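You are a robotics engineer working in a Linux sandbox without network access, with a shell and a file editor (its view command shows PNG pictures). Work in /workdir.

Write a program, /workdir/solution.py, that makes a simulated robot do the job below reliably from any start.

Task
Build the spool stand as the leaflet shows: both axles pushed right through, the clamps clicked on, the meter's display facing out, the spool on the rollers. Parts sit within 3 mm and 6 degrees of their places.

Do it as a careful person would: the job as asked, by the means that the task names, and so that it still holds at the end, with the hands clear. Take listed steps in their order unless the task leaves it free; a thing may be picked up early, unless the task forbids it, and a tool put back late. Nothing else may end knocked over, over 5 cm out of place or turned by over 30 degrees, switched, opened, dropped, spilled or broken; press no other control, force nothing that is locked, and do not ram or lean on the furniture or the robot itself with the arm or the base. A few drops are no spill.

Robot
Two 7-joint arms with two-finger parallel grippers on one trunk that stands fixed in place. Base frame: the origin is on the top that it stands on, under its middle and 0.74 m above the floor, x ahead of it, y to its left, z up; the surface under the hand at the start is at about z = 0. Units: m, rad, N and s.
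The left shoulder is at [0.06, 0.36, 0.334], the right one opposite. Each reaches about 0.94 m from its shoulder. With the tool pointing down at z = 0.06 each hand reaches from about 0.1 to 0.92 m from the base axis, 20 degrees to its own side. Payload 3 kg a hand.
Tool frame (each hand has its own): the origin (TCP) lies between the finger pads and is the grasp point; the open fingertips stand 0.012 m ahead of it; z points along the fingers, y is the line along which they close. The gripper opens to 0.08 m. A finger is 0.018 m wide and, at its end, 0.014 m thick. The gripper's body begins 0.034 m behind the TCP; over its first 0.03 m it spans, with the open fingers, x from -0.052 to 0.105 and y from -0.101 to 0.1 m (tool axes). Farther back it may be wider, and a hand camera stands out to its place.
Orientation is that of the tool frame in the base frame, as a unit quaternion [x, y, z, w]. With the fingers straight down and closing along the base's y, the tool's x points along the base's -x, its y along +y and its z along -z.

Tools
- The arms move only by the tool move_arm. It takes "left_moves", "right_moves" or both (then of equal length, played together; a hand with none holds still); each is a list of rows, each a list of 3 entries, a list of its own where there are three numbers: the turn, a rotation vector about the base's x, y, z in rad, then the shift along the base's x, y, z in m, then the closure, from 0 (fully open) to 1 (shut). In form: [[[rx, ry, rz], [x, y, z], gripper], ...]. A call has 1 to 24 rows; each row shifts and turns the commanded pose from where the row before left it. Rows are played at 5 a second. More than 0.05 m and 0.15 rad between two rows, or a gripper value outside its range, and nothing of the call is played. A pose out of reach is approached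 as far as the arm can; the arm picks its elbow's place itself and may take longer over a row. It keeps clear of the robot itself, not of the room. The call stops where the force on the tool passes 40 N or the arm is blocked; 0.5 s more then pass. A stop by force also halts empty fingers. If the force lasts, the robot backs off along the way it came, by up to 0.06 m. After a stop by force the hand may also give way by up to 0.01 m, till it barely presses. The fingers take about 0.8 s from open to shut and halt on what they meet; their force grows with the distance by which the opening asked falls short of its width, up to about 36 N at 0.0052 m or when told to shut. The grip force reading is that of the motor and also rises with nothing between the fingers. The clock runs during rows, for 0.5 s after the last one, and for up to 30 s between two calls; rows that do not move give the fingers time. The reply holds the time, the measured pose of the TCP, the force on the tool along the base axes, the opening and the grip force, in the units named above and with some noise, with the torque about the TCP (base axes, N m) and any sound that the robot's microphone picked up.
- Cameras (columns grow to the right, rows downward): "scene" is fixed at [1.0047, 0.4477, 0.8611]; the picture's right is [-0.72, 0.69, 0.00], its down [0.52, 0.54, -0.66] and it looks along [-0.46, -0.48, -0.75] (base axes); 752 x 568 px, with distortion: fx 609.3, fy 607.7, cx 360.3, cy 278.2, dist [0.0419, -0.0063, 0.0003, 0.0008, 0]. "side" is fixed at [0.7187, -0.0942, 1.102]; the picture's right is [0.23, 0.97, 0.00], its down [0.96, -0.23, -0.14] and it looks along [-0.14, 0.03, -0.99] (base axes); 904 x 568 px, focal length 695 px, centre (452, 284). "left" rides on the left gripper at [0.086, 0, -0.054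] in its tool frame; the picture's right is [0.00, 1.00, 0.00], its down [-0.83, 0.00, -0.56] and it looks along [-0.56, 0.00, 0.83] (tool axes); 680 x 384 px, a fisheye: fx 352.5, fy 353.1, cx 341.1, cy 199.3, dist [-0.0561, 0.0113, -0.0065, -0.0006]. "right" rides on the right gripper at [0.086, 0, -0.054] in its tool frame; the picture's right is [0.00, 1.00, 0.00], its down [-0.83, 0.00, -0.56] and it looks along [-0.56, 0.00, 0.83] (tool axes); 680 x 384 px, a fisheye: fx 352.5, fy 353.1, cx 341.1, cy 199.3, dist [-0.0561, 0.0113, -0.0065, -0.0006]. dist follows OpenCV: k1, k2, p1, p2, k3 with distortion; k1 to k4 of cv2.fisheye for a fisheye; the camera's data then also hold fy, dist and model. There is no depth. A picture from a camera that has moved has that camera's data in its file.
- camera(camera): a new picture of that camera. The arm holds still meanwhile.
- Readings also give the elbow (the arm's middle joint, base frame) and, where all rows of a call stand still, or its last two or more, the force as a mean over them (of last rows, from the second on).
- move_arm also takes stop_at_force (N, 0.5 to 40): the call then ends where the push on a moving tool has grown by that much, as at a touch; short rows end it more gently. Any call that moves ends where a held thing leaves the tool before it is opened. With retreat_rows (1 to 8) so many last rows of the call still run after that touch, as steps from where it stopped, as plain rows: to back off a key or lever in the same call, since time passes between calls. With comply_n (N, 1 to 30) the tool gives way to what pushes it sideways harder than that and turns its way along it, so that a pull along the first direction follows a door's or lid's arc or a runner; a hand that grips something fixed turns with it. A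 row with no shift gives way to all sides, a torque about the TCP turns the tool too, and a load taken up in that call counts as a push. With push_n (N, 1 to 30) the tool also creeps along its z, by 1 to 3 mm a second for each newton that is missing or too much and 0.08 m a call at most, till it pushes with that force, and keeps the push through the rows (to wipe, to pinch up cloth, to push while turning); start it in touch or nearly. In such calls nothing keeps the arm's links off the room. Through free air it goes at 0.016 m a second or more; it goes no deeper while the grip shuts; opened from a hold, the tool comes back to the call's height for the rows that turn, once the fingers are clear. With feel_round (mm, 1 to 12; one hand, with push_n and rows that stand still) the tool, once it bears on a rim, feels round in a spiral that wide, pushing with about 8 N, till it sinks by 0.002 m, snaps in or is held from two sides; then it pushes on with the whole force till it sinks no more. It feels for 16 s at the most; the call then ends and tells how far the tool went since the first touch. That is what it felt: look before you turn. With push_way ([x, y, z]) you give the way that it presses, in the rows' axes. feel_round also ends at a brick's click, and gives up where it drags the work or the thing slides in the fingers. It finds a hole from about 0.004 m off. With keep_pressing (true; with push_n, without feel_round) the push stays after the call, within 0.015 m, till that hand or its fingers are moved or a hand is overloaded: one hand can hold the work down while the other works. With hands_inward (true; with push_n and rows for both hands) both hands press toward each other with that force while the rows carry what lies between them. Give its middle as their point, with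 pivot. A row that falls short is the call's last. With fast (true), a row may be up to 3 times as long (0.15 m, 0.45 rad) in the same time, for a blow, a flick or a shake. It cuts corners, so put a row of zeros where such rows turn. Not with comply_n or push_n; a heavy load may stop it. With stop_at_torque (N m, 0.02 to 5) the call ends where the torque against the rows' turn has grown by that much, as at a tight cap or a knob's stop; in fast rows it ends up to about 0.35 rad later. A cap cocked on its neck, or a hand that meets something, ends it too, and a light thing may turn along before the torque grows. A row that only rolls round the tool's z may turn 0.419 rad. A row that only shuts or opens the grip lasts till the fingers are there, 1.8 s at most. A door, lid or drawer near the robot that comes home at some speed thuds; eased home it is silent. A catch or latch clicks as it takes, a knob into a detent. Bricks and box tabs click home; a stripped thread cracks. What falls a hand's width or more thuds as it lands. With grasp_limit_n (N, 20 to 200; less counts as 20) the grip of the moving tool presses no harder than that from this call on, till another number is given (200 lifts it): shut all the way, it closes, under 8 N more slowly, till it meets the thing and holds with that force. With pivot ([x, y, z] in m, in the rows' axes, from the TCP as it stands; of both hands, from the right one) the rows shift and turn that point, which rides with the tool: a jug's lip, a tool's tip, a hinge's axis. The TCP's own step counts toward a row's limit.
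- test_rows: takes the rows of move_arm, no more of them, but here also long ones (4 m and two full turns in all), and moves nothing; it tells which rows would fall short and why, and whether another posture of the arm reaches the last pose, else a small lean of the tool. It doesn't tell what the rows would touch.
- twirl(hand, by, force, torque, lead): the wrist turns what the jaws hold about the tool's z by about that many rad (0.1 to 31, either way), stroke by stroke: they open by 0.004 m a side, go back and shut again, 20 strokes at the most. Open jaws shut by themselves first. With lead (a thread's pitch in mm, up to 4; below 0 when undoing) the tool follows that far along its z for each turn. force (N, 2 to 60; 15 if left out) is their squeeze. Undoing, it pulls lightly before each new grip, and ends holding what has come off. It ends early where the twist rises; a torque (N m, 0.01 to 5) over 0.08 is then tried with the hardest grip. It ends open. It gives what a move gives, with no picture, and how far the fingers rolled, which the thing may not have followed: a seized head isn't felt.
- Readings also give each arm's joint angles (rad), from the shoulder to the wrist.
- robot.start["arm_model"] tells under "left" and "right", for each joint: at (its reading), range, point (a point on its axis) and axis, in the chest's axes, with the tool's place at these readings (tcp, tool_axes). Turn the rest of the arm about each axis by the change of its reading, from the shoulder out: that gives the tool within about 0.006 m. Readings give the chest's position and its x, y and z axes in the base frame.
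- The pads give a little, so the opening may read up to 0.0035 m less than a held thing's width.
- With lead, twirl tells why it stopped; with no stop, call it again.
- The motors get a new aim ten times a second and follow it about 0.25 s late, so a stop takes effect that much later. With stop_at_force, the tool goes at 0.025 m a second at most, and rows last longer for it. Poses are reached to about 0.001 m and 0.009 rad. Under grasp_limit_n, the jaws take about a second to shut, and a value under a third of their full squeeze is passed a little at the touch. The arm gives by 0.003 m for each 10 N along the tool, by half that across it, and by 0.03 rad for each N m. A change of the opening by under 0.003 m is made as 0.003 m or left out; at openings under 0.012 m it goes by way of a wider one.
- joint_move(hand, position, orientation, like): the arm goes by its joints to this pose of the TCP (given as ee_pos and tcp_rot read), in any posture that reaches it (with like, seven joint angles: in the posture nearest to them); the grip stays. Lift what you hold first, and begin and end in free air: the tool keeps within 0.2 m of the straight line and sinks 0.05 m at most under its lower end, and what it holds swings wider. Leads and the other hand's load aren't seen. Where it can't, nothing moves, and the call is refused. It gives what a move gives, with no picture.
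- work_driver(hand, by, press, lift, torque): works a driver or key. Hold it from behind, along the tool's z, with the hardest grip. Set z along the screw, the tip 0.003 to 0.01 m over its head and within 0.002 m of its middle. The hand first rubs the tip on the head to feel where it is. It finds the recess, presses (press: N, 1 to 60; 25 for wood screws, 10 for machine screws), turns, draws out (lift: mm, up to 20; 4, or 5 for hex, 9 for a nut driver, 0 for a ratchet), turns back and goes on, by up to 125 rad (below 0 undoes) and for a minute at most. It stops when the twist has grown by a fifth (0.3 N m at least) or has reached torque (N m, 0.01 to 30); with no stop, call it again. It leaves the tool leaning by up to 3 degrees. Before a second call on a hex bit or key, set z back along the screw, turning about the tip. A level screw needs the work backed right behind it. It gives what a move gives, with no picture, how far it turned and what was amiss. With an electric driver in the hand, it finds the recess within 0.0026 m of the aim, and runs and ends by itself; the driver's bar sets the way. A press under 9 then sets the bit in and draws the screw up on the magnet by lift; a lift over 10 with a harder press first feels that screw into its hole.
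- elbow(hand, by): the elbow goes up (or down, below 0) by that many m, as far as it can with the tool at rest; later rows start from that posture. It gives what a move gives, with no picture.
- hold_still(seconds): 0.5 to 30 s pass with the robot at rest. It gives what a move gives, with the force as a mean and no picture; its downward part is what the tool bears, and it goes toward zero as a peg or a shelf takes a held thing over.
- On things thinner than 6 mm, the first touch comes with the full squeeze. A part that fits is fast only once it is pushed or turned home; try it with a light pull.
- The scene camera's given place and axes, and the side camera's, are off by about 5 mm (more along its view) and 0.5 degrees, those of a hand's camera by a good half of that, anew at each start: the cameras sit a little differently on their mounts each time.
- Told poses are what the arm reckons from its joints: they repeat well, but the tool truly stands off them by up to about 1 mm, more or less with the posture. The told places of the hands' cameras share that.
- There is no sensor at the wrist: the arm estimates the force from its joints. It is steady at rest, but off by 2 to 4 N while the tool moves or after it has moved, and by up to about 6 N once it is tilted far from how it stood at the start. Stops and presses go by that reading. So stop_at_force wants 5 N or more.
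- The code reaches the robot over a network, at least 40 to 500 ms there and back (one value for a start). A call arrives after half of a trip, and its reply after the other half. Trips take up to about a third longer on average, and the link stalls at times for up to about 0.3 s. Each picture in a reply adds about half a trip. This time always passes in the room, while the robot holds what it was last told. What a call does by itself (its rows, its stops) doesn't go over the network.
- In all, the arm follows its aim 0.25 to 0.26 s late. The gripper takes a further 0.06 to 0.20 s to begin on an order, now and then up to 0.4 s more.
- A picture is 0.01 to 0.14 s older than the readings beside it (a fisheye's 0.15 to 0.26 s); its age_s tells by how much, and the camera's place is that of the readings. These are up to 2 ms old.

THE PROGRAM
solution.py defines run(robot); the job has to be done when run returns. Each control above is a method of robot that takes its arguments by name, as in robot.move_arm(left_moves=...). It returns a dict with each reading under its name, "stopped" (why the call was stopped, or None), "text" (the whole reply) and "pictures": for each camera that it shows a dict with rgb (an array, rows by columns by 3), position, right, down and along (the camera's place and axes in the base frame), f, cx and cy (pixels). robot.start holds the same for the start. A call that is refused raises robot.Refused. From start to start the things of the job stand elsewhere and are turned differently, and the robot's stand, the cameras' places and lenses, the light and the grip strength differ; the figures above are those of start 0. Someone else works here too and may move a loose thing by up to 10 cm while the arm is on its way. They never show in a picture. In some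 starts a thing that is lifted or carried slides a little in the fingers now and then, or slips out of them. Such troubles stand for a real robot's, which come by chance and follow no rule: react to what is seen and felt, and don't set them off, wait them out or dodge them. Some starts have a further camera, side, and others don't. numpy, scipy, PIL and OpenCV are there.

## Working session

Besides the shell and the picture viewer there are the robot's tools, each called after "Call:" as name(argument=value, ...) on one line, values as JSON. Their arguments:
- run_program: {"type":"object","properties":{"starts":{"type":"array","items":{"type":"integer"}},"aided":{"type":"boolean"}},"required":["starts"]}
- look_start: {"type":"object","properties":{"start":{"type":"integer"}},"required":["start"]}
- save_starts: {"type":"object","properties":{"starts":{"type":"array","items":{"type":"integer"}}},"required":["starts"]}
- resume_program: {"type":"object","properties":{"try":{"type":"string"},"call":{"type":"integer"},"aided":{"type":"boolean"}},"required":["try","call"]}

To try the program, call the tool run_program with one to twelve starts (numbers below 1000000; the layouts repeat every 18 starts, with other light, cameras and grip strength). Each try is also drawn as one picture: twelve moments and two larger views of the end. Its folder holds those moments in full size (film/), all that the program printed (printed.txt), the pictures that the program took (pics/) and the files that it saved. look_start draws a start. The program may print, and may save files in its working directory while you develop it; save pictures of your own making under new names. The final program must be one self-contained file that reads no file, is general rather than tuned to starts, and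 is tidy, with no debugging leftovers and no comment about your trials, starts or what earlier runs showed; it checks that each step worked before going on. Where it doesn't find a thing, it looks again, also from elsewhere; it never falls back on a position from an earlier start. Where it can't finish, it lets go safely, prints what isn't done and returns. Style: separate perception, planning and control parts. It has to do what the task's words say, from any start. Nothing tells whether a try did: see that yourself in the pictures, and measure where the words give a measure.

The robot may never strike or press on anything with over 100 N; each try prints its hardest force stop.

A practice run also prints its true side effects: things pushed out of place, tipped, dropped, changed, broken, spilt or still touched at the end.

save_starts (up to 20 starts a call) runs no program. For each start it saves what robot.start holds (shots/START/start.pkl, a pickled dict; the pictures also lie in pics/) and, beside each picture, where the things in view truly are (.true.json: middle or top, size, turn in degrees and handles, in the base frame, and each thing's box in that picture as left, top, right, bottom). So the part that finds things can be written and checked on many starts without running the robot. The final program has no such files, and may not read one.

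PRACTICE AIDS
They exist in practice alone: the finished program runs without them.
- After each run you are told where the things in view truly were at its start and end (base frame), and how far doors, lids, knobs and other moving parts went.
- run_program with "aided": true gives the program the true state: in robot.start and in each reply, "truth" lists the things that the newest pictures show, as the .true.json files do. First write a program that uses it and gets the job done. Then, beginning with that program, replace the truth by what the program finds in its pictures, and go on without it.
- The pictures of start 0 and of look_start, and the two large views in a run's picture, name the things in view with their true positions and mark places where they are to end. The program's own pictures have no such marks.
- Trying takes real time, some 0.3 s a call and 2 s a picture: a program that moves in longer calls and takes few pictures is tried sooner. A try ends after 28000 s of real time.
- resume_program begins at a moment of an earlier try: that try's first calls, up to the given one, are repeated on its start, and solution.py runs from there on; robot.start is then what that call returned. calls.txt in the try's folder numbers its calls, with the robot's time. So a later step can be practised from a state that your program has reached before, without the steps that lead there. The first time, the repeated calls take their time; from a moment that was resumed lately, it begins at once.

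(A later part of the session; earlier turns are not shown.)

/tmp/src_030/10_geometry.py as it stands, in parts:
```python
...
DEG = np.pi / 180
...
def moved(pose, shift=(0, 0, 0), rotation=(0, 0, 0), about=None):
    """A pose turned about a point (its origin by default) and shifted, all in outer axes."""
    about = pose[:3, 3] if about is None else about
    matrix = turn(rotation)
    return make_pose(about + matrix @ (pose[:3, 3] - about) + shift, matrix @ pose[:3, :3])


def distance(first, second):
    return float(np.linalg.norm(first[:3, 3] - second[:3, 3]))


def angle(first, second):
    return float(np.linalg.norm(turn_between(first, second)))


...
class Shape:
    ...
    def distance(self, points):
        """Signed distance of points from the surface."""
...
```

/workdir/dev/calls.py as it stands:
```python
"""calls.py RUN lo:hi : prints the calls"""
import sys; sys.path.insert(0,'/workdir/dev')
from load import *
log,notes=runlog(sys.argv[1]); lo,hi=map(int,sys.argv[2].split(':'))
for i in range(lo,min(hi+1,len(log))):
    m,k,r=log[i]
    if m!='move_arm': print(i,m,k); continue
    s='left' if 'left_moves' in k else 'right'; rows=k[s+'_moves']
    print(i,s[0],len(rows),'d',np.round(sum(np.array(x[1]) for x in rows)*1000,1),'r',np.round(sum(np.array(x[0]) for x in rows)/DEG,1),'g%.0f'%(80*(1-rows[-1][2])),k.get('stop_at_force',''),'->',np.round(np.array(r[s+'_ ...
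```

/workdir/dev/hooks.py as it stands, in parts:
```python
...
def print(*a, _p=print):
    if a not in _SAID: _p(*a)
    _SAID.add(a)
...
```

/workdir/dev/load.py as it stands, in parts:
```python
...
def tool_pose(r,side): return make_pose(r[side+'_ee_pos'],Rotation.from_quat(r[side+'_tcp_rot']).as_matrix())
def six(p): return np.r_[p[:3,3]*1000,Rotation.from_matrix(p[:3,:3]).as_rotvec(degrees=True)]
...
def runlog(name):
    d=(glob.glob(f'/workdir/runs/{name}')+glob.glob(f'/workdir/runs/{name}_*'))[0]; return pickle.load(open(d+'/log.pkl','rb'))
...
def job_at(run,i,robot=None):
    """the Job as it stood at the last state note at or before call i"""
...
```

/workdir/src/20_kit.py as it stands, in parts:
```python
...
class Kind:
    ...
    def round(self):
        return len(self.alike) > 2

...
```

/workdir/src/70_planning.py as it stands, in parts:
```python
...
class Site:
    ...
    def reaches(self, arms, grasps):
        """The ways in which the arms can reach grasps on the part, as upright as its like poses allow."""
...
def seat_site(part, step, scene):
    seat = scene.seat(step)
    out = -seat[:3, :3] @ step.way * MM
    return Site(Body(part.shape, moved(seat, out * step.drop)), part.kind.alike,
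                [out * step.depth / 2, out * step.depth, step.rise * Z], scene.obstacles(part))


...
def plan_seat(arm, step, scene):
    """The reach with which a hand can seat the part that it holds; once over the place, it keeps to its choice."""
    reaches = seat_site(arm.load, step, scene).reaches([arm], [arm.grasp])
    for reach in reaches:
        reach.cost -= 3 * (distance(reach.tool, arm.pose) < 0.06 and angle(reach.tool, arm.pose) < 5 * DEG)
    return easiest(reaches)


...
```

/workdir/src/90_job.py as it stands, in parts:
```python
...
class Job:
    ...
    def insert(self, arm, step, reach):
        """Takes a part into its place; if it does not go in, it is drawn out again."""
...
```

```bash
cd /workdir; cat src/70_planning.py
```

```text
# ---------------------------------------------------------------------------------------------
# Planning: routes, viewpoints and grasps
# ---------------------------------------------------------------------------------------------

def tilt(pose):
    """The angle between the fingers and straight down."""
    return float(np.arccos(np.clip(-pose[2, 2], -1, 1)))


def backed(pose, by):
    """The tool's pose drawn back along its fingers."""
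    return moved(pose, -by * pose[:3, 2])


def cheapest(options, extra, most=3000):
    """Of (cost, option) pairs, the option that costs least with its extra cost, which is slow to find."""
    best, least = None, np.inf
    for cost, option in sorted(options, key=lambda pair: pair[0])[:most]:
        if cost < least and cost + (more := extra(option)) < least:
            best, least = option, cost + more
    return best


def plan_route(arm, goal, posture, obstacles, floor):
    """Poses that take the tool to a goal on a straight line seen from above, as low over a floor as is safe."""
    count = 2 + int(max(distance(arm.aim, goal) / 0.025, np.abs(posture - arm.joints).max() / 0.12))
    shares = np.linspace(0, 1, count)[:, None]
    poses = arm.chain.forward(arm.joints + shares * (posture - arm.joints))[2]
    poses[:, :3, 3] = arm.aim[:3, 3] + shares * (goal - arm.aim)[:3, 3]
    poses[0], poses[-1] = arm.aim, goal
    rises, obstacles = np.zeros(count), [body for body in obstacles if body.shape is not TRUNK]
    for k, pose in enumerate(poses):
        while True:
            bodies = arm.bodies(moved(pose, rises[k] * Z))
            if min(body.corners[:, 2].min() for body in bodies) > floor and clearance(bodies, obstacles, 0.02) > 0.011:
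                break
            rises[k] += 0.008
            if pose[2, 3] + rises[k] > 0.5:
                raise Trouble("there is no free way for the hand")
    heights = poses[:, 2, 3] + rises
    heights = np.max([np.r_[heights[0], heights[:-1]], heights, np.r_[heights[1:], heights[-1]]], axis=0)
    if rises.any():
        poses[:, 2, 3] = np.minimum(np.maximum.accumulate(heights), np.maximum.accumulate(heights[::-1])[::-1])
    return [*poses, goal]


def view_pose(target, far, rotation):
    """The tool's pose with which its camera looks at a point from so far away."""
    return make_pose(target - rotation @ (CAMERA + far * SIGHT), rotation)


def plan_view(arms, target, far, obstacles, unlike=(), sides=(), lowest=0.0):
    """An arm and a pose to look at a point, if possible from one of some sides and unlike some earlier pictures."""
    rotations = [yaw @ turn(lean * DEG * Y) @ DOWN for yaw in turns(Z, 12) for lean in (-15, 5, 25, 45)]
    poses = np.array([view_pose(target, far, rotation) for rotation in rotations])
    sights = poses[:, :3, :3] @ SIGHT
    costs = sum((8 * np.maximum(sights @ unit(target - picture.eye) - 0.7, 0) for picture in unlike), 3 * (1 + sights[:, 2]))
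    costs = costs + 6 * np.min([1 + sights @ side for side in (sides if len(sides) else [0 * Z])], axis=0)
    options = []
    for arm in arms:
        postures, strains = arm.chain.postures(poses, obstacles)
        efforts = costs + strains + 0.15 * np.abs(postures - arm.joints).sum(1) + 0.1 * (1 + poses[:, 0, 0])
        options += [(effort, (arm, pose)) for effort, pose in zip(efforts, poses) if np.isfinite(effort) and pose[2, 3] > lowest]
    screens = [body for body in obstacles if body.gap_to_points(target[None], MM) > 0]

    def blocked(view):
        arm, pose = view
        eye = carry(pose, CAMERA)
        if clearance(arm.bodies(pose), obstacles, 0.03) < 0.02:
            return np.inf
        return 8 * any(body.hides(eye, (target + 0.03 * unit(eye - target))[None]) for body in screens)

    view = cheapest(options, blocked)
    if not view:
        raise Trouble("there is no place to look from")
    return view


@dataclass(eq=False)
class Grasp:
    """The tool's pose in a part's frame, with its grip and with how little it is liked."""
    pose: np.ndarray
    grip: Grip
    cost: float = 0.0

    def as_measured(self, part, tool):
        """The grasp that a tool really has on a part, which the pads keep centred and square."""
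        change = invert(part.pose @ self.pose) @ tool
        rotation = turn(turn_between(np.eye(4), change) * Y)
        return Grasp(self.pose @ make_pose(change[:3, 3] * (1, 0, 1), rotation), self.grip)


@lru_cache(maxsize=None)
def grasps_of(kind):
    """All grasps on a kind of part; those that hold its bulk out of the camera's sight cost more."""
    grasps = []
    for grip in kind.grips:
        for sign, spin, back in itertools.product(SIGNS, turns(Y, 24), grip.backs):
            pose = make_pose(np.array(grip.spot) * MM, turn(swing(Y, sign * grip.axis)) @ spin)
            unseen = max(0.0, -carry(invert(pose), kind.shape.middle)[0] - 15 * MM)
            grasps.append(Grasp(backed(pose, back * MM), grip, grip.cost + 0.3 * grip.backs.index(back) + 100 * unseen))
    return grasps


class Site:
    """A part's pose among obstacles, and the shifts by which it is brought there or taken away.

    With a `twist`, the hand comes so far askew about the vertical, and its jaws turn the part as they shut.
    """

    def __init__(self, body, alike, shifts, obstacles, twist=0.0):
        self.body, self.alike, self.shifts, self.obstacles, self.twist = body, alike, shifts, obstacles, twist
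        self.rooms = {}

    def room(self, tool, grip):
        """The room (mm) that open jaws can leave on each side of the part, and a cost for how tight it all is."""
        key = (tool.round(4) + 0.0).tobytes(), grip.width
        if key not in self.rooms:
            self.rooms[key] = self._room(tool, grip)
        return self.rooms[key]

    def _room(self, tool, grip):
        def keep(hands, obstacles, margin):
            return all(clearance([hand], obstacles, margin * MM) >= margin * MM for hand in hands)

        closed = [Body(hand_shape(int(grip.width)), moved(tool, shift)) for shift in self.shifts]
        if keep(closed, self.obstacles, -1):
            slant = ((grip.width + 18 * abs(np.sin(self.twist))) / np.cos(self.twist) - grip.width) / 2
            for room, margin, cost in ((grip.room, 2.5, 0), (5, 1.5, 0.3), (3, 0.2, 1.5), (3, -1, 5)):
                room += slant
                opened = (Body(hand_shape(opening_for(grip.width, room)), backed(tool, by)) for by in (0, 0.015, 0.04))
                if keep(opened, [self.body, *self.obstacles], margin):
                    return room, cost + sum(1.5 * (not keep(closed, self.obstacles, gap)) for gap in (0.5, 2))
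        return 0, np.inf

    def reaches(self, arms, grasps):
        """The ways in which the arms can reach grasps on the part, as upright as its like poses allow."""
        poses = np.array([self.body.pose @ make_pose(rotation=alike) for alike in self.alike])
        tools = poses @ np.array([grasp.pose for grasp in grasps])[:, None]
        tools[..., :3, :3] = turn(self.twist * Z) @ tools[..., :3, :3]
        downs = -tools[..., 2, 2]
        which, like = np.nonzero((downs > np.cos(64 * DEG)) & (downs > downs.max(1, keepdims=True) - 0.04))
        tools, reaches = tools[which, like], []
        _, first, same = np.unique(tools.round(4).reshape(-1, 16) + 0.0, True, True, axis=0)
        for arm in arms if len(tools) else ():
            postures, strains = arm.chain.postures(tools[first], self.obstacles)
            costs = (strains + 0.05 * np.abs(postures - arm.joints).sum(1))[same.ravel()]
            reaches += [Reach(arm, grasps[k], tool, cost + 3 * tilt(tool) ** 2 + 4 * abs(self.twist), self)
                        for k, tool, cost in zip(which, tools, costs) if np.isfinite(cost)]
        return reaches


def opening_for(width, room):
    return int(min(width + 2 * room, WIDEST))


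@dataclass(eq=False)
class Reach:
    """An arm's tool at a grasp on a part."""
    arm: "Arm"
    grasp: Grasp
    tool: np.ndarray
    cost: float
    site: Site

    @property
    def opening(self):
        return opening_for(self.grasp.grip.width, self.site.room(self.tool, self.grasp.grip)[0])

    @property
    def tightness(self):
        return self.site.room(self.tool, self.grasp.grip)[1] if self.site else 0.0


def pick_reaches(arms, part, scene, *ignored):
    """The ways to pick a part up, askew if there is no room otherwise; those like one that has missed it cost more."""
    reaches, obstacles = [], scene.obstacles(part, *ignored)
    for twist in np.array([0, -25, 25, -50, 50]) * DEG:
        reaches += Site(part, [np.eye(3)], [scene.way_out(part)], obstacles, twist).reaches(arms, grasps_of(part.kind))
        if twist >= 0 and len(part.missed) < 2 and (best := easiest(reaches)) and best.tightness < 5:
            break
    for reach, missed in itertools.product(reaches, part.missed):
        reach.cost += 2 * np.exp(-distance(reach.tool, missed) / 0.012 - angle(reach.tool, missed) / 3)
    return reaches


def in_the_way(arms, part, scene):
    """A loose part that keeps the hands from picking up another one, or None."""
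    others = [other for other in scene.parts if not other.step and other not in (part, scene.base)]
    others = sorted(others, key=lambda other: np.linalg.norm(other.middle - part.middle))[:3]
    return next((other for other in others if easiest(pick_reaches(arms, part, scene, other))), None)


def seat_site(part, step, scene):
    seat = scene.seat(step)
    out = -seat[:3, :3] @ step.way * MM
    return Site(Body(part.shape, moved(seat, out * step.drop)), part.kind.alike,
                [out * step.depth / 2, out * step.depth, step.rise * Z], scene.obstacles(part))


def seat_reaches(arms, part, step, scene):
    """The ways in which the arms can seat a part; those that give the camera a flat view of the stand cost more."""
    reaches = seat_site(part, step, scene).reaches(arms, grasps_of(part.kind))
    for reach in reaches:
        reach.cost += 6 * max(0.0, np.cos(32 * DEG) + reach.tool[2, :3] @ SIGHT)
    return [reach for reach in reaches if np.isfinite(reach.tightness)]


def easiest(reaches):
    """The reach that costs least among those that have room, or None."""
    return cheapest([(reach.grasp.cost + reach.cost, reach) for reach in reaches], lambda reach: reach.tightness)


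def plan_direct(picks, seats):
    """A reach to pick a part up with, with which the same hand can also seat it."""
    seats_by_grasp = {}
    for seat in seats:
        seats_by_grasp.setdefault((seat.arm, seat.grasp), []).append(seat)
    options = [(pick.grasp.cost + pick.cost + seat.cost, (pick, seat))
               for pick in picks for seat in seats_by_grasp.get((pick.arm, pick.grasp), ())]
    pair = cheapest(options, lambda pair: np.inf if np.isinf(pair[0].tightness) else sum(r.tightness for r in pair))
    return pair and pair[0]


def plan_seat(arm, step, scene):
    """The reach with which a hand can seat the part that it holds; once over the place, it keeps to its choice."""
    reaches = seat_site(arm.load, step, scene).reaches([arm], [arm.grasp])
    for reach in reaches:
        reach.cost -= 3 * (distance(reach.tool, arm.pose) < 0.06 and angle(reach.tool, arm.pose) < 5 * DEG)
    return easiest(reaches)


def free_spots(part, scene, count):
    """Places on the board, well apart, with room round them and near a part but not where it was put before."""
    spots = carry(scene.board, flat_grid(np.linspace(-0.08, 0.08, 5), np.linspace(-0.36, 0.36, 37), 0.015).reshape(-1, 3))
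    free = np.min([body.shape.distance(carry(invert(body.pose), spots)) for body in scene.bodies(part)], axis=0)
    costs = 1.2 * np.linalg.norm(spots - part.middle, axis=1) - 40 * np.minimum(free, part.shape.radius + 0.05)
    costs += sum(np.linalg.norm(spots - rest, axis=1) < 0.05 for rest in part.rests)
    for _ in range(count):
        spot = spots[costs.argmin()]
        yield costs.min(), spot
        costs[np.linalg.norm(spots - spot, axis=1) < 0.05] = np.inf


def plan_rest(arm, part, grasp, scene, seats=None):
    """The reach with which a hand can put a part down on the board; if given, so that it can be taken to some seats."""
    obstacles, options = scene.obstacles(part), []
    for (cost, spot), fall in itertools.product(free_spots(part, scene, 4), (1, 5, 15)):
        for pose in resting_poses(part.kind, spot, BOARD_TOP, part.kind.rests):
            site = Site(Body(part.shape, moved(pose, fall * MM * Z)), part.kind.alike, [0.02 * Z], obstacles)
            reaches = site.reaches([arm], [grasp])
            if reaches and site.body.gap(scene.bodies(part), 8 * MM) >= 8 * MM:
                landed = Site(Body(part.shape, pose), part.kind.alike, [0.02 * Z], obstacles)
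                options += [(cost + fall + reach.cost, (reach, landed)) for reach in reaches]

    def hindrance(option):
        reach, landed = option
        if seats is not None and np.isfinite(reach.tightness):
            arms, grasps = (list(dict.fromkeys(column)) for column in zip(*((s.arm, s.grasp) for s in seats)))
            if not plan_direct(landed.reaches(arms, grasps), seats):
                return np.inf
        return reach.tightness

    option = cheapest(options, hindrance, 150) if seats is None or seats else None
    return option and option[0]


def plan_by_board(picks, seats, part, scene):
    """A reach to pick a part up with, to put it down again in a way in which it can be taken to its seat."""
    def stands(pick):
        return min((alike @ pick.grasp.pose[:3, 2])[2] for alike in part.kind.alike) < -0.6

    picks = sorted(filter(stands, picks), key=lambda pick: pick.grasp.cost + pick.cost)
    picks = itertools.islice((pick for pick in picks if pick.tightness < 2), 4)
    return next((pick for pick in picks if plan_rest(pick.arm, part, pick.grasp, scene, seats)), None)


@lru_cache(maxsize=None)
def hands_fit(offset, first_width, second_width):
    """Whether two hands, one at an offset from the other, can pass a part; only their fingers may come close."""
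    hands = (np.eye(4), first_width), (np.reshape(offset, (4, 4)), second_width)
    for by, margin in ((0.0, 1.5 * MM), (0.012, 1.5 * MM), (0.04, 8 * MM)):
        for (still, held), (moving, width) in (hands, hands[::-1]):
            coming = Body(hand_shape(opening_for(width, 6)), backed(moving, by))
            if Body(hand_shape(int(held)), still).gap([coming], margin) < margin:
                return False
    return Body(HAND_BODY, np.eye(4)).gap([Body(HAND_BODY, hands[1][0])], 8 * MM) >= 8 * MM


def plan_meeting(giver, giving, taker, taking, shape, scene):
    """The pose, low over a free piece of the board, in which a part can be handed over; None if there is none."""
    left, right = (grasp.pose[:3, 2] for grasp in (giving, taking)[::1 if giver.side == "left" else -1])
    upright = turn(swing(unit(right - left), Y))
    obstacles = scene.obstacles()
    spots = carry(scene.board, [(0.02, y, z) for y in (-0.22, -0.14, 0, 0.14, 0.22) for z in (0.12, 0.16, 0.21)])
    risks = [15 * spot[2] + sum(3 if part is scene.base else 0.4 for part in scene.parts if not part.held
                                and part.gap_to_points(spot[None] * (1, 1, 0), 1) < 0.05) for spot in spots]
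    rotations = [turn(yaw * DEG * Z) @ roll @ upright for yaw in (-30, 0, 30) for roll in turns(Y, 12)]
    poses = np.array([make_pose(spot - r @ shape.middle, r) for spot in spots for r in rotations])
    costs = np.repeat(risks, len(rotations))
    hands = [(arm, backed(grasp.pose, by)) for arm, grasp in ((giver, giving), (taker, taking)) for by in (0, 0.12)]
    for arm, tool in hands:
        tools = poses @ tool
        worth = np.isfinite(costs) & (tools[:, 2, 2] < 0.15)
        costs[~worth] = np.inf
        if worth.any():
            costs[worth] += arm.chain.postures(tools[worth], obstacles)[1]

    def blocked(pose):
        bodies = [Body(hand_shape(WIDEST), pose @ tool) for _, tool in hands]
        return np.inf if clearance([Body(shape, pose), *bodies], obstacles, 0.02) < 0.02 else 0

    return cheapest([pair for pair in zip(costs, poses) if np.isfinite(pair[0])], blocked, 150)


def plan_handover(picks, seats, shape, scene):
    """A reach to pick a part up with, one of the other arm to seat it with, and the pose to pass it in; or None."""
    def fitting(reaches):
        best = {}
        for reach in sorted(reaches, key=lambda reach: reach.grasp.cost + reach.cost):
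            if (reach.arm, reach.grasp) not in best and np.isfinite(reach.tightness):
                best[reach.arm, reach.grasp] = reach
        return [(reach.grasp.cost + reach.cost + reach.tightness, reach) for reach in best.values()]

    options = []
    for (first, pick), (second, seat) in itertools.product(fitting(picks), fitting(seats)):
        offset = invert(pick.grasp.pose) @ seat.grasp.pose
        if pick.arm is not seat.arm and offset[2, 2] < 0.3:
            cost = first + second + abs(offset[2, 2] + 0.5) - 20 * np.linalg.norm(offset[:3, 3])
            options.append((cost, tuple(offset.round(5).flat), pick, seat))
    fits = ((pick, seat) for _, offset, pick, seat in sorted(options, key=lambda option: option[0])
            if hands_fit(offset, pick.grasp.grip.width, seat.grasp.grip.width))
    for pick, seat in itertools.islice(fits, 12):
        meeting = plan_meeting(pick.arm, pick.grasp, seat.arm, seat.grasp, shape, scene)
        if meeting is not None:
            return pick, seat, meeting
    return None
```

```bash
cd /workdir; cat src/80_control.py; python dev/calls.py 033_start69 256:275 2>&1 | cut -c1-230 | head -50
```

```text
# ---------------------------------------------------------------------------------------------
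# Control
# ---------------------------------------------------------------------------------------------

def tool_at_start(robot, side):
    return make_pose(robot.start[f"{side}_ee_pos"], Rotation.from_quat(robot.start[f"{side}_tcp_rot"]).as_matrix())


class Blocked(Trouble):
    """An arm can't get to where it is sent."""


class Slip(Trouble):
    """A part has left the hand."""

    def __init__(self, part):
        super().__init__(f"the {part.kind.name} slipped out of the hand")
        self.part = part


class Arm:
    """One arm with its gripper and camera, and the part that it holds."""

    def __init__(self, robot, side):
        start = robot.start
        self.robot, self.side, self.reply = robot, side, start
        chest = make_pose(start["chest position"], Rotation.from_matrix(start["chest axes"]).as_matrix().T)
        self.chain = Chain(start["arm_model"][side], chest)
        self.aim, self.opening, self.mount = self.pose, WIDEST, np.eye(4)
        self.load, self.grasp, self.misses, self.snaps, self.parked = None, None, 0, 0, False

    def read(self, name):
        return np.array(self.reply[f"{self.side}_{name}"])

    @property
    def pose(self):
        return make_pose(self.read("ee_pos"), Rotation.from_quat(self.read("tcp_rot")).as_matrix())

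    @property
    def joints(self):
        return self.read("joint angles")

    @property
    def width(self):
        return float(self.read("grip_width")) / MM

    @property
    def holds(self):
        """Whether the jaws stand as far apart as the grasp is wide."""
        return 0.6 * self.grasp.grip.width < self.width < self.grasp.grip.width + 3

    def bodies(self, pose):
        """The hand and its load with the tool at a pose."""
        hand = Body(hand_shape(round(max(self.width, self.opening))), pose)
        return [hand, Body(self.load.shape, pose @ invert(self.grasp.pose))] if self.load else [hand]

    def ask(self, name, **arguments):
        try:
            return getattr(self.robot, name)(**arguments)
        except self.robot.Refused as refusal:
            raise Trouble(f"the robot refused: {refusal}") from refusal

    def command(self, name, **arguments):
        self.reply = self.ask(name, **arguments)
        self.snaps += "snap" in self.reply["text"]

    def rehearse(self, poses):
        """Makes sure that the robot could take the tool through poses."""
        poses = [self.aim, *poses[::-1][::1 + len(poses) // 24][::-1]]
        rows = [[turn_between(start, end).tolist(), (end - start)[:3, 3].tolist(), 1 - self.opening / WIDEST]
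                for start, end in zip(poses, poses[1:])]
        if "would fall short" in self.ask("test_rows", **{f"{self.side}_moves": rows})["text"]:
            raise Blocked(f"the {self.side} arm would fall short")

    def raise_elbow(self):
        self.command("elbow", hand=self.side, by=0.3)

    def photograph(self):
        return self.ask("camera", camera=self.side)["pictures"][self.side]

    def look(self):
        return Picture(self.photograph(), self.mount, [Body(fingers_shape(round(self.width)), self.pose)])

    def play(self, poses, step=0.045, wait=0, touch=None):
        """Moves the tool through poses. With `touch` (N) it stops at a touch, and tells whether it got through."""
        rows, closure = [], 1 - self.opening / WIDEST
        for start, end in zip([self.aim, *poses], poses):
            rotation, shift = turn_between(start, end), (end - start)[:3, 3]
            count = int(np.ceil(max(np.linalg.norm(shift) / step, np.linalg.norm(rotation) / 0.14) - 1e-6))
            rows += [[(rotation / count).tolist(), (shift / count).tolist(), closure] for _ in range(count)]
        rows += [[[0, 0, 0], [0, 0, 0], closure]] * wait
        stopped, options, self.parked = None, {"stop_at_force": touch} if touch else {}, False
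        while rows and not stopped:
            self.command("move_arm", **{f"{self.side}_moves": rows[:24]}, **options)
            rows, stopped = rows[24:], self.reply["stopped"]
        self.aim = poses[-1] if len(poses) else self.aim
        fell_short = distance(self.aim, self.pose) > 0.02
        if stopped or fell_short:
            self.aim = self.pose
        if self.load:
            self.load.pose = self.pose @ invert(self.grasp.pose)
            if not self.holds or "left the tool" in (stopped or ""):
                part, self.load = self.load, None
                raise Slip(part)
        if stopped and not (touch and "as much as was asked" in stopped):
            raise Blocked(f"the {self.side} arm was {stopped}")
        if fell_short and not stopped:
            raise Blocked(f"the {self.side} arm fell short")
        return not stopped

    def shift(self, vector, **options):
        return self.play([moved(self.aim, vector)], **options)

    def settle(self, goal, way, within):
        """Corrects the aim until the tool and its load read as being in line with a pose."""
        marks = carry(invert(self.pose), self.load.corners) if self.load else np.zeros((1, 3))
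        for _ in range(5):
            shift, rotation = (goal - self.pose)[:3, 3], turn_between(self.pose, goal)
            if np.linalg.norm(np.cross(carry(goal, marks) - carry(self.pose, marks), way), axis=1).max() < within:
                return
            rotation *= np.abs(rotation) > 0.35 * DEG
            self.play([moved(self.aim, 0.8 * (shift - way * (shift @ way)), 0.6 * rotation)], wait=1)

    def set_jaws(self, opening):
        self.opening = opening
        self.play([], wait=2)

    def take(self, part, grasp, twist=0.0):
        """Closes in on a part from a little way back, and grips it, which turns it by the twist."""
        goal, opening = moved(part.pose @ grasp.pose, rotation=twist * Z), self.opening
        self.play([backed(goal, 0.03)], step=0.01, wait=1)
        self.settle(goal, goal[:3, 2], 0.7 * MM)
        self.shift(goal[:3, 2] * (goal[:3, 2] @ (goal - self.pose)[:3, 3]), step=0.004, wait=1, touch=8)
        if distance(self.pose, goal) < 3.5 * MM:
            part.pose = goal @ invert(grasp.pose)
            self.grasp = grasp.as_measured(part, self.pose)
            self.set_jaws(0)
            if self.holds:
                self.load, self.misses = part, 0
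                part.held, part.missed = True, ()
                return
        part.missed += (goal,)
        self.let_go(opening)
        raise Trouble(f"the {self.side} hand missed the {part.kind.name}")

    def push(self, goal, way, step):
        """Pushes the load along a way, as a step asks; tells whether the tool got to its goal."""
        def short():
            return way @ (goal - self.pose)[:3, 3] / MM

        self.shift((short() + step.beyond) * MM * way, step=step.pace * MM, wait=1, touch=step.touch)
        NOTE("push", self.load, self.load.pose, short(), (self.reply["stopped"], self.read("force"), invert(goal) @ self.pose))
        return short() < step.slack

    def press(self):
        """Presses the load down firmly, and eases off again."""
        self.shift(-18 * MM * Z, step=1.5 * MM, touch=28)
        NOTE("click", self.load, self.load.pose, self.snaps, (self.reply["stopped"], self.read("force")))
        self.play([self.pose], wait=1)

    def let_go(self, opening):
        """Opens the jaws and draws back along the fingers."""
        if self.load:
            self.load.held, self.load = False, None
        self.set_jaws(opening)
        self.shift(-0.045 * self.aim[:3, 2], step=0.012, wait=2)
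256 r 3 d [ 0.  0. 20.] r [0. 0. 0.] g0  -> [ 360.  -284.4   49.7] F [1.1, -1.2, 0.1] w22.7  
257 test_rows {'right_moves': [[[0.0, 0.0, 0.0], [0.0, 0.0, 0.008], 1.0], [[-0.00039687510697552825, 0.0016784705680858488, 0.0006602902261983901], [0.015530328911695757, 0.01811437001928029, 0.00812551673672137], 1.0], [[-0.00170
258 r 16 d [186.4 217.4  48.8] r [ 0.1  0.  -0. ] g0  -> [547.  -67.4  98.8] F [0.0, 0.0, 0.0] w22.7  
259 camera {'camera': 'right'}
260 test_rows {'right_moves': [[[0.0, 0.0, 0.0], [0.0, 0.0, 0.0], 1.0], [[0.002234753176439363, -3.1709850542582014e-05, 0.003195385860068283], [3.0050626728117535e-05, 0.0003522284562616357, -0.0016938461103419705], 1.0], [[0.0, 
261 r 3 d [ 0.   0.4 -1.7] r [ 0.1 -0.   0.2] g0  -> [546.1 -66.5  96.7] F [0.2, 0.4, 0.2] w22.7  
262 camera {'camera': 'right'}
263 test_rows {'right_moves': [[[0.0, 0.0, 0.0], [0.0, 0.0, 0.0], 1.0], [[0.0002051583218503588, 0.00021253891634288988, -0.0017750890708064695], [-0.0002332438680816562, 0.00022637873609056974, -0.0001506288874257855], 1.0], [[0.
264 r 3 d [-0.2  0.2 -0.2] r [ 0.   0.  -0.1] g0  -> [546.1 -66.5  96.6] F [0.2, 0.4, 0.1] w22.7  
265 camera {'camera': 'right'}
266 test_rows {'right_moves': [[[0.0, 0.0, 0.0], [0.0, 0.0, 0.0], 1.0], [[0.00028368430061219137, -5.556924838149596e-06, 0.0005275199570155271], [-3.488963192754824e-05, 2.776447902054502e-05, -9.668107138401105e-05], 1.0], [[0.0
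267 r 3 d [-0.   0.  -0.1] r [ 0. -0.  0.] g0  -> [546.1 -66.5  96.6] F [0.2, 0.3, 0.2] w22.7  
268 camera {'camera': 'right'}
269 test_rows {'right_moves': [[[0.0, 0.0, 0.0], [0.0, 0.0, 0.0], 1.0], [[0.00016445195900203114, 1.2115956621674816e-06, -5.852666380153996e-05], [-4.936016214762695e-06, 1.964951976277801e-05, -1.3936041039358527e-06], 1.0], [[0
270 r 3 d [-0.  0. -0.] r [ 0.  0. -0.] g0  -> [546.1 -66.5  96.6] F [0.2, 0.4, 0.1] w22.7  
271 camera {'camera': 'right'}
272 test_rows {'right_moves': [[[0.0, 0.0, 0.0], [0.0, 0.0, 0.0], 1.0], [[-0.00016045148552103775, 1.2307315012451154e-06, -6.0474902766393484e-05], [-3.928190569935097e-06, -7.768111709174907e-06, -1.4461068288784684e-05], 1.0], 
273 r 3 d [-0. -0. -0.] r [-0.  0. -0.] g0  -> [546.1 -66.5  96.6] F [0.2, 0.3, 0.1] w22.7  
274 camera {'camera': 'right'}
275 test_rows {'right_moves': [[[0.0, 0.0, 0.0], [0.0, 0.0, 0.0], 1.0], [[-0.00016026464749738738, -1.7696927606089133e-06, -0.000141499505656492], [1.7566912502431364e-06, -1.3112105837188859e-05, 1.3933343944283472e-05], 1.0], [
```

```bash
cd /workdir; cat dev/load.py | head -120; python dev/story.py 033_start69 8 2>&1 | cut -c1-200 | head -40
```

```text
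"""exec all src files into a namespace: from load import *"""
import glob, pickle, sys, time, json
sys.path.insert(0,'/workdir/dev')
for _f in sorted(glob.glob('/workdir/src/*.py')): exec(compile(open(_f).read(),_f,'exec'),globals())
from PIL import Image, ImageDraw
np.set_printoptions(precision=2,suppress=True,linewidth=200)
def start(n): return pickle.load(open(f'/workdir/shots/{n}/start.pkl','rb'))
STARTS=[*range(20),21,24,34,1000,5003,77777]
def sheet(ims,cols,path='/tmp/s.png',labels=None):
    h=max(i.shape[0] for i in ims); w=max(i.shape[1] for i in ims); rows=(len(ims)+cols-1)//cols
    o=Image.new('RGB',(w*cols,h*rows)); d=ImageDraw.Draw(o)
    for k,i in enumerate(ims):
        o.paste(Image.fromarray(np.ascontiguousarray(i.astype(np.uint8))),((k%cols)*w,(k//cols)*h))
        d.text(((k%cols)*w+3,(k//cols)*h+3),str(labels[k]) if labels else str(k),fill=(255,0,255))
    o.save(path)
def overlay(pic,bodies,others=(),centre=None,w=680,h=384,z=1.0,gam=0.75):
    u0=pic.size/2 if centre is None else (pic.project(np.array(centre)) if len(centre)==3 else np.array(centre))
    M=np.array([[z,0,w/2-u0[0]*z],[0,z,h/2-u0[1]*z]])
    im=cv2.warpAffine(pic.rgb,M,(w,h),flags=cv2.INTER_CUBIC); im=(255*(np.clip(im,0,255)/255)**gam).astype(np.uint8)
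    for b in bodies:
        px,_,_=visible_edges(pic,b,[o for o in (*others,*bodies) if o is not b],np.eye(4),5000)
        for q in (px-u0)*z+[w/2,h/2]:
            if z>1.5: cv2.circle(im,(int(round(q[0])),int(round(q[1]))),1,(255,0,0),-1)
            elif 0<=q[0]<w-1 and 0<=q[1]<h-1: im[int(round(q[1])),int(round(q[0]))]=(255,0,0)
    return im
def tool_pose(r,side): return make_pose(r[side+'_ee_pos'],Rotation.from_quat(r[side+'_tcp_rot']).as_matrix())
def six(p): return np.r_[p[:3,3]*1000,Rotation.from_matrix(p[:3,:3]).as_rotvec(degrees=True)]
KIND={'cheek':CHEEK,'bearing':BEARING,'roller':ROLLER,'axle':AXLE,'cartridge':CARTRIDGE,'meter':METER,'guide':GUIDE,'spool':SPOOL,'clamp':CLAMP,'base':BASE}
def truth_things(n):
    T={}
    for f in glob.glob(f'/workdir/shots/{n}/pics/*.true.json'):
        for t in json.load(open(f))['things']: T[(t['name'],tuple(t['centre']))]=t
    return list(T.values())
def unpack(r):
    r=dict(r); r['pictures']={k:dict(v,rgb=cv2.imdecode(v['rgb'],-1)) for k,v in r['pictures'].items()}; return r
@lru_cache(maxsize=2)
def runlog(name):
    d=(glob.glob(f'/workdir/runs/{name}')+glob.glob(f'/workdir/runs/{name}_*'))[0]; return pickle.load(open(d+'/log.pkl','rb'))
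class Replay:
    """plays a recorded run back, call by call"""
    class Refused(Exception): pass
    def __init__(s,name): s.log,s.notes=runlog(name); s.start=unpack(s.log[0][2]); s.i=0
    def __getattr__(s,n):
        def f(**k):
            s.i+=1
            if s.i>=len(s.log): raise EOFError('end of log')
            if s.log[s.i][0]!=n: raise EOFError(f'call {s.i}: {n} vs {s.log[s.i][0]}')
            return unpack(s.log[s.i][2])
        return f
def log_truth(log,upto=None):
    T={}
    for c in log[:upto]:
        t=c[2].get('truth') or []
        if isinstance(t,dict): t=[x for v in t.values() for x in (v['things'] if isinstance(v,dict) else v)]
        for x in t: T[(x['name'],tuple(np.round(x.get('centre',x.get('top')),3)))]=x
    return list(T.values())
NAMES={'side cheek':'cheek','red bearing':'bearing','flanged roller':'roller','knobbed axle':'axle','desiccant cartridge':'cartridge','humidity meter':'meter','filament guide':'guide','sample spool':'spool','bearing clamp':'clamp'}
def kind_of(t):
    for k in ('cheek','bearing','roller','axle','cartridge','meter','guide','spool','clamp'):
        if NAMES.get(t['name'])==k: return k
    return 'base' if 'base' in t['name'] else None
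def compare(scene,T,verbose=False):
    out=[]; used=set()
    for t in T:
        k=kind_of(t)
        if not k: continue
        c=np.array(t.get('centre',t.get('top')))
        ps=[p for p in scene.parts if p.kind.name==k]
        if not ps: out.append(f'MISSING {k}'); continue
        p=min(ps,key=lambda p:np.linalg.norm(p.middle-c)); e=(p.middle-c)*1000
        if np.linalg.norm(e)>12: out.append(f'MISSING {k}@{c}'); continue
        used.add(p)
        if verbose or np.linalg.norm(e)>3: out.append(f'{k} {np.round(e,1)}')
    for p in scene.parts:
        if p not in used and p.kind is not BASE: out.append(f'EXTRA {p.kind.name}@{np.round(p.middle,3)}')
    return out
def survey_pics(name):
    R=Replay(name); job=Job(R)
    shots={a:[(R.start['pictures'][a.side],a.pose)] for a in job.arms}; last={}
    for m,k,r in R.log[1:]:
        if m=='move_arm': last=r
        elif k.get('camera') in('left','right'):
            a=job.arms[k['camera']=='right']; shots[a].append((unpack(r)['pictures'][a.side],tool_pose(last,a.side)))
            if sum(map(len,shots.values()))==10: break
    pics=[]
    for a in job.arms:
        a.mount=find_mount(shots[a]); pics+=[Picture(d,a.mount,[Body(fingers_shape(80),t)]) for d,t in shots[a][1:]]
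    return R,job,pics,shots
PALETTE=np.uint8([(150,110,80),(240,220,170),(90,50,20),(0,0,0),(210,210,210),(80,80,80),(40,80,220),(150,50,200),(230,20,20),(255,140,0),(30,200,60),(255,240,0),(150,255,200)])
def job_at(run,i,robot=None):
    """the Job as it stood at the last state note at or before call i"""
    global find_board
    R=Replay(run); n=[n for n in R.notes if n[1]=='state' and n[0]<=i][-1]; st=n[5]
    keep,find_board=find_board,lambda p:st['board']; job=Job(R); find_board=keep; R.i=n[0]; s=job.scene
    s.board=st['board']; s.leaflet=[Body(LEAFLET,p) for p in st['leaflet']]
    for a,p in zip(job.arms,st.get('parked',(0,0))): a.parked=p
    s.parts=[Part(KIND[k].shape,p,KIND[k],None if sp is None else STEPS[sp],h,d) for k,p,sp,h,d in st['parts']]
    for a,(r,aim,op,m,ld,g) in zip(job.arms,st['arms']):
        a.reply,a.aim,a.opening,a.mount=r,aim,op,m
        if ld is not None: a.load=s.parts[ld]; a.grasp=Grasp(g[0],a.load.kind.grips[g[1]])
    return job,STEPS[n[4]]
   246 confirm roller 0.80 0.95 T[ 359 -285   26] y0 t90 e[ 1.1  0.6 -0.2]
   249 confirm roller 0.88 0.93 T[ 359 -285   26] y0 t90 e[ 0.1  0.3 -0.5]
   256 grip r X24 spot(0, 0, 0) pose[ -1.  -0.   4. 119. 119.  16.]
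   259 held roller 0.00  T[546 -68  95] y0 t90 e[0.1 0.3 0.6]
   262 held roller 0.00  T[545 -67  93] y0 t90 e[0.6 0.2 0.5]
   265 held roller 0.00  T[545 -67  93] y0 t90 e[0.6 0.2 0.5]
   268 held roller 0.00  T[545 -67  93] y0 t90 e[0.6 0.2 0.5]
   271 held roller 0.00  T[545 -67  93] y0 t90 e[0.6 0.2 0.5]
   271 trouble the part does not stay put in the hand
   274 held roller 0.00  T[545 -67  93] y0 t90 e[0.6 0.2 0.5]
   277 held roller 0.00  T[545 -67  93] y0 t90 e[0.6 0.2 0.5]
   280 held roller 0.00  T[545 -67  93] y0 t90 e[0.6 0.2 0.4]
   283 held roller 0.00  T[545 -67  93] y0 t90 e[0.6 0.2 0.5]
   286 held roller 0.00  T[545 -67  93] y0 t90 e[0.6 0.2 0.5]
   286 trouble the part does not stay put in the hand
   289 held roller 0.00  T[545 -67  93] y0 t90 e[0.6 0.2 0.5]
   292 held roller 0.00  T[545 -67  93] y0 t90 e[0.6 0.2 0.5]
   295 held roller 0.00  T[545 -67  93] y0 t90 e[0.6 0.2 0.5]
   298 held roller 0.00  T[545 -67  93] y0 t90 e[0.6 0.2 0.5]
   301 held roller 0.00  T[545 -67  93] y0 t90 e[0.6 0.2 0.5]
   301 trouble the part does not stay put in the hand
   304 held roller 0.00  T[545 -67  93] y0 t90 e[0.6 0.2 0.5]
   307 held roller 0.00  T[545 -67  93] y0 t90 e[0.6 0.2 0.5]
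   310 held roller 0.00  T[545 -67  93] y0 t90 e[0.6 0.2 0.5]
   313 held roller 0.00  T[545 -67  93] y0 t90 e[0.6 0.2 0.5]
   316 held roller 0.00  T[545 -67  93] y0 t90 e[0.6 0.2 0.5]
   316 trouble the part does not stay put in the hand
   319 held roller 0.00  T[545 -67  93] y0 t90 e[0.6 0.2 0.5]
   322 held roller 0.00  T[545 -67  93] y0 t90 e[0.6 0.2 0.5]
   325 held roller 0.00  T[545 -67  93] y0 t90 e[0.6 0.2 0.5]
   328 held roller 0.00  T[545 -67  93] y0 t90 e[0.6 0.2 0.5]
   331 held roller 0.00  T[545 -67  93] y0 t90 e[0.6 0.2 0.5]
   331 trouble the part does not stay put in the hand
   334 held roller 0.00  T[545 -67  93] y0 t90 e[0.6 0.2 0.5]
   337 held roller 0.00  T[545 -67  93] y0 t90 e[0.6 0.2 0.5]
   340 held roller 0.00  T[545 -67  93] y0 t90 e[0.6 0.2 0.5]
   343 held roller 0.00  T[545 -67  93] y0 t90 e[0.6 0.2 0.5]
   346 held roller 0.00  T[545 -67  93] y0 t90 e[0.6 0.2 0.5]
   346 trouble the part does not stay put in the hand
   349 held roller 0.00  T[545 -67  93] y0 t90 e[0.6 0.2 0.5]
```

```bash
cd /workdir; export OMP_NUM_THREADS=1; cat > /tmp/t69.py <<'E'
import sys; sys.path.insert(0,'/workdir/dev')
from load import *
job,step=job_at('033_start69',275)
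arm=job.arms[1]
print(step.kind.name, job.robot.i, six(arm.pose), six(arm.aim))
reach=plan_seat(arm,step,job.scene)
view=moved(reach.tool,step.rise*Z)
print(six(view), distance(view,arm.pose)*1000, angle(view,arm.pose)/DEG)
for r in seat_site(arm.load, step, job.scene).reaches([arm],[arm.grasp]): print(six(r.tool), r.cost, r.tightness)
log,_=runlog('033_start69')
for i in (258,261,273): print(log[i][2]['text'][:900])
E
python /tmp/t69.py 2>&1 | cut -c1-900 | head -60
```

```text
roller 271 [ 546.1   -66.5    96.6   119.38 -119.04  -15.82] [ 541.07  -59.37   96.02  119.53 -119.19  -15.95]
[ 541.06  -59.37   96.01  119.52 -119.19  -15.94] 8.746583801320948 0.2292276058457707
[540.06 -59.98  56.01 119.02 119.34  15.49] 2.6010001227637884 inf
[ 541.06  -59.37   56.01  119.52 -119.19  -15.94] 0.8038347870661181 3.0
[540.89 -59.98  56.03 126.98 127.38  -0.19] 2.453641410175476 inf
[ 541.7   -59.98   55.84 -119.14 -119.56   15.86] 2.695644298303001 1.5
[ 539.43  -59.37   55.84 -119.42  119.    -15.52] 1.1228957397832904 inf
[ 540.23  -59.37   56.03 -127.39  126.99    0.21] 0.6504700786268997 inf
time: 429.2
left_ee_pos: [0.4799, 0.4196, 0.3294]
left_tcp_rot: [-0.001, 1.0, 0.0, 0.001]
left_force: [1.2, -1.6, 0.6]
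left_mean force: [1.25, -1.66, 0.72]
left_torque: [0.23, 0.16, 0.02]
left_grip_width: 0.08
left_grip_force: 0.1
left_joint angles: [0.045, -0.375, -0.176, 2.468, -0.073, 1.044, -0.08]
left_elbow: [0.02, 0.3761, 0.658]
right_ee_pos: [0.547, -0.0674, 0.0988]
right_tcp_rot: [0.702, -0.7, -0.093, 0.093]
right_force: [0.0, 0.0, 0.0]
right_mean force: [0.25, 0.1, -0.12]
right_torque: [0.05, 0.1, 0.04]
right_grip_width: 0.0227
right_grip_force: 44.0
right_joint angles: [0.545, 0.511, -0.035, 1.96, 0.183, 0.911, -1.194]
right_elbow: [0.2551, -0.2449, 0.5689]
right joints allow a turn about the tool's z of: [3.665, -3.142]
chest position: [-0.0001, 0.0002, 0.3341]
chest axes: [[1.0, 0.0, 0.0], [0.0, 1.0, 0.0], [0.0, 0.0, 1.0]]
time: 431.3
left_ee_pos: [0.4798, 0.4197, 0.3294]
left_tcp_rot: [-0.001, 1.0, 0.0, 0.001]
left_force: [1.3, -1.7, 0.8]
left_mean force: [1.25, -1.67, 0.7]
left_torque: [0.24, 0.17, 0.02]
left_grip_width: 0.08
left_grip_force: 0.1
left_joint angles: [0.045, -0.377, -0.176, 2.468, -0.075, 1.044, -0.08]
left_elbow: [0.02, 0.3761, 0.658]
right_ee_pos: [0.5461, -0.0665, 0.0967]
right_tcp_rot: [0.702, -0.7, -0.093, 0.093]
right_force: [0.2, 0.4, 0.2]
right_mean force: [0.33, 0.29, 0.02]
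right_torque: [-0.2, -0.04, 0.04]
right_grip_width: 0.0227
right_grip_force: 44.0
right_joint angles: [0.545, 0.515, -0.035, 1.96, 0.183, 0.906, -1.192]
right_elbow: [0.2559, -0.245, 0.568]
right joints allow a turn about the tool's z of: [3.665, -3.142]
chest position: [-0.0001, 0.0002, 0.3341]
chest axes: [[1.0, 0.0, 0.0], [0.0, 1.0, 0.0], [0.0, 0.0, 1.0]]
time: 440.0
left_ee_pos: [0.4799, 0.4197, 0.3294]
left_tcp_rot: [-0.001, 1.0, 0.0, 0.001]
left_force: [1.3, -1.6, 0.5]
left_mean force: [1.25, -1.68, 0.68]
left_torque: [0.23, 0.17, 0.02]
left_grip_width: 0.08
left_grip_force: 0.1
```

```bash
cd /workdir; export OMP_NUM_THREADS=1; cat > /tmp/t69.py <<'E'
import sys; sys.path.insert(0,'/workdir/dev')
from load import *
import os
for d in sorted(glob.glob('runs/033_*')):
    name=os.path.basename(d); log,notes=runlog(name); out=[]
    for n in notes:
        if n[1]=='state':
            st=n[5]; row=[]
            for side,(r,aim,op,m,ld,g) in zip(('left','right'),st['arms']):
                row.append(np.linalg.norm(tool_pose(r,side)[:3,3]-aim[:3,3])*1000)
            out.append((n[0],*np.round(row,0).astype(int)))
    print(name,' '.join(f'{a}:{b},{c}' for a,b,c in out if max(b,c)>=4)[:300])
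E
python /tmp/t69.py; python dev/calls.py 033_start69 205:257 2>&1 | grep -v "test_rows\|camera" | cut -c1-200
```

```text
033_start60 456:5,1 593:4,3
033_start61 279:2,5 291:2,6 312:2,6 324:2,6 337:2,7
033_start62 137:1,5 151:1,4 175:1,4 203:1,4
033_start63 
033_start64 121:3,4 444:4,2 458:4,2 471:4,2 485:4,2
033_start65 161:0,4 174:0,4 202:0,4 217:0,6 231:0,6 248:0,8 261:0,8 274:0,8
033_start66 238:1,4
033_start67 188:1,4 215:1,4 234:1,4 245:1,4 319:2,5
033_start68 
033_start69 64:1,4 89:1,4 103:1,4 157:1,4 171:1,4 201:1,5 214:1,6 229:1,8 242:1,9 256:1,9 271:1,9 286:1,9 301:1,9 316:1,9 331:1,9 346:1,9 361:1,9 376:1,9 391:1,9 406:1,9 421:1,9 436:1,9 451:1,9
033_start70 464:5,2 478:5,0 483:5,1 580:4,2 592:4,3
033_start71 
206 r 3 d [ -0.3  -0.2 -10.6] r [-0.1  0.  -0.1] g0  -> [544.7 -99.   85.3] F [0.6, -0.5, 1.3] w6.7  
207 r 2 d [-3.9  2.3  0. ] r [0. 0. 0.] g0  -> [541.2 -96.2  84.6] F [1.6, -0.6, 0.1] w6.7  
208 r 2 d [-1.1  0.   0. ] r [0. 0. 0.] g0  -> [540.3 -96.7  84.6] F [2.0, -0.7, -0.2] w6.7  
209 r 2 d [-0.4  0.4  0. ] r [0. 0. 0.] g0  -> [539.7 -96.   84.5] F [1.6, -1.3, -0.2] w6.7  
210 r 9 d [ -0.   -0.  -14.9] r [0. 0. 0.] g0 8.0 -> [539.7 -95.9  69.2] F [-0.1, 1.1, 0.7] w6.7  
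212 r 2 d [0 0 0] r [0. 0. 0.] g25  -> [539.7 -95.9  69.3] F [-0.1, 1.1, 0.8] w24.6  
213 r 6 d [ 0.1  0.  45. ] r [0. 0. 0.] g25  -> [539.4 -96.4 114.1] F [-0.8, -0.3, -1.0] w24.6  
216 r 24 d [ -22.8 -140.6   59. ] r [ 11.9  12.4 131.1] g25  -> [ 518.3 -237.   173.2] F [0.0, 0.0, -0.5] w24.6  
217 r 10 d [ -8.3 -51.1  12.6] r [11.5  4.3 46.7] g25  -> [ 509.8 -288.7  185.5] F [-0.6, 0.5, -0.1] w24.6  
220 r 24 d [-37.6  -6.1 -58.5] r [ -14.1   14.1 -133.5] g42  -> [ 472.3 -295.3  127.9] F [1.2, 1.2, -0.4] w41.6  
221 r 24 d [-26.6  -4.3 -41.3] r [ -7.5  21.8 -96.7] g42  -> [ 446.  -299.6   87.1] F [1.1, -0.2, 1.0] w41.6  
222 r 10 d [ -8.9  -1.4 -13.8] r [ -2.    7.3 -32.6] g42  -> [ 437.4 -301.7   73.1] F [-0.8, 0.9, -0.1] w41.6  
224 r 3 d [ -1.2   3.4 -14.8] r [ 0.  -0.   0.2] g42  -> [ 435.9 -298.6   58.9] F [0.3, -0.3, 0.5] w41.6  
225 r 2 d [-5.4  3.6  1. ] r [0. 0. 0.] g42  -> [ 431.  -294.5   59.8] F [1.0, -0.6, 0.2] w41.6  
226 r 2 d [-1.5  0.3  0.1] r [0. 0. 0.] g42  -> [ 428.9 -293.6   59.6] F [0.9, -0.4, -0.1] w41.6  
227 r 9 d [  0.    8.1 -30.1] r [0. 0. 0.] g42 8 -> [ 428.7 -286.3   29.3] F [0.7, 1.1, 0.1] w41.6  
228 r 2 d [0 0 0] r [0. 0. 0.] g0  -> [ 428.8 -286.3   29.4] F [1.2, 1.0, 0.3] w23.0  
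229 r 3 d [ 0.  0. 20.] r [0. 0. 0.] g0  -> [ 428.4 -286.5   49.7] F [-0.3, -0.2, -1.5] w23.0  
231 r 24 d [ 28.1 171.3  52.8] r [-15.  -13.6 138. ] g0  -> [ 456.6 -115.2  103. ] F [-0.6, -1.1, -0.5] w23.0  
232 r 10 d [ 8.6 52.1 -4.8] r [-11.   -4.4  39.6] g0  -> [464.9 -63.8  98.2] F [-1.1, -1.4, 0.4] w23.0  
234 r 3 d [ 0.  -0.9 -9.5] r [ 0.3 -0.  -0.1] g0  -> [464.8 -65.4  87.9] F [0.3, -0.9, 0.6] w23.0  
235 r 2 d [-4.6  5.  -0. ] r [0. 0. 0.] g0  -> [460.7 -60.6  88. ] F [0.4, -0.8, 0.5] w23.0  
236 r 2 d [-1.3  1.2 -0. ] r [0. 0. 0.] g0  -> [459.6 -58.7  89. ] F [0.5, 0.2, 0.1] w23.0  
237 r 2 d [-0.4 -0.3  0. ] r [0. 0. 0.] g0  -> [458.8 -59.2  88.7] F [0.3, 0.5, 0.3] w23.0  
238 r 17 d [  0.   -0.  -31.9] r [0. 0. 0.] g0 8.0 -> [458.5 -58.9  56.4] F [0.0, -0.1, 0.6] w23.0  
240 r 2 d [0 0 0] r [0. 0. 0.] g42  -> [458.6 -58.9  56.4] F [0.1, -0.8, 1.9] w41.9  
241 r 6 d [-11.2  11.3  42.1] r [0. 0. 0.] g42  -> [447.8 -48.4  98.2] F [0.5, 0.3, -1.3] w41.9  
244 r 24 d [  -7.7 -223.5   83.7] r [12.2 47.6 75.7] g42  -> [ 439.2 -272.2  181.8] F [1.0, -0.6, -0.2] w41.9  
245 r 4 d [ -0.7 -20.3   3.6] r [5.6 1.6 7.5] g42  -> [ 437.6 -292.4  185.6] F [0.7, -0.4, 0.3] w41.9  
248 r 15 d [ -60.3    1.3 -112.1] r [-23.3   0.1 -87.3] g34  -> [ 378.2 -291.6   73.5] F [0.9, -0.4, 0.4] w33.9  
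250 r 3 d [ -4.9  -0.2 -14.8] r [-0.  -0.   0.4] g34  -> [ 373.  -292.1   59.1] F [0.3, -0.3, 0.5] w33.9  
251 r 2 d [-3.7  5.9  1. ] r [0. 0. 0.] g34  -> [ 369.4 -285.9   60.1] F [-0.6, -0.2, -1.2] w33.9  
252 r 2 d [-0.8  1.   0.2] r [0. 0. 0.] g34  -> [ 368.8 -285.2   59.9] F [0.0, -0.6, -0.3] w33.9  
253 r 2 d [-0.4  0.4  0.1] r [0. 0. 0.] g34  -> [ 368.2 -284.3   59.9] F [0.3, -0.6, -0.4] w33.9  
254 r 9 d [ -8.2  -0.  -30.5] r [0. 0. 0.] g34 8 -> [ 360.4 -284.3   29.8] F [1.3, -0.9, 1.4] w33.9  
255 r 2 d [0 0 0] r [0. 0. 0.] g0  -> [ 360.4 -284.4   29.7] F [1.3, -0.9, 1.4] w22.7  
256 r 3 d [ 0.  0. 20.] r [0. 0. 0.] g0  -> [ 360.  -284.4   49.7] F [1.1, -1.2, 0.1] w22.7  
```

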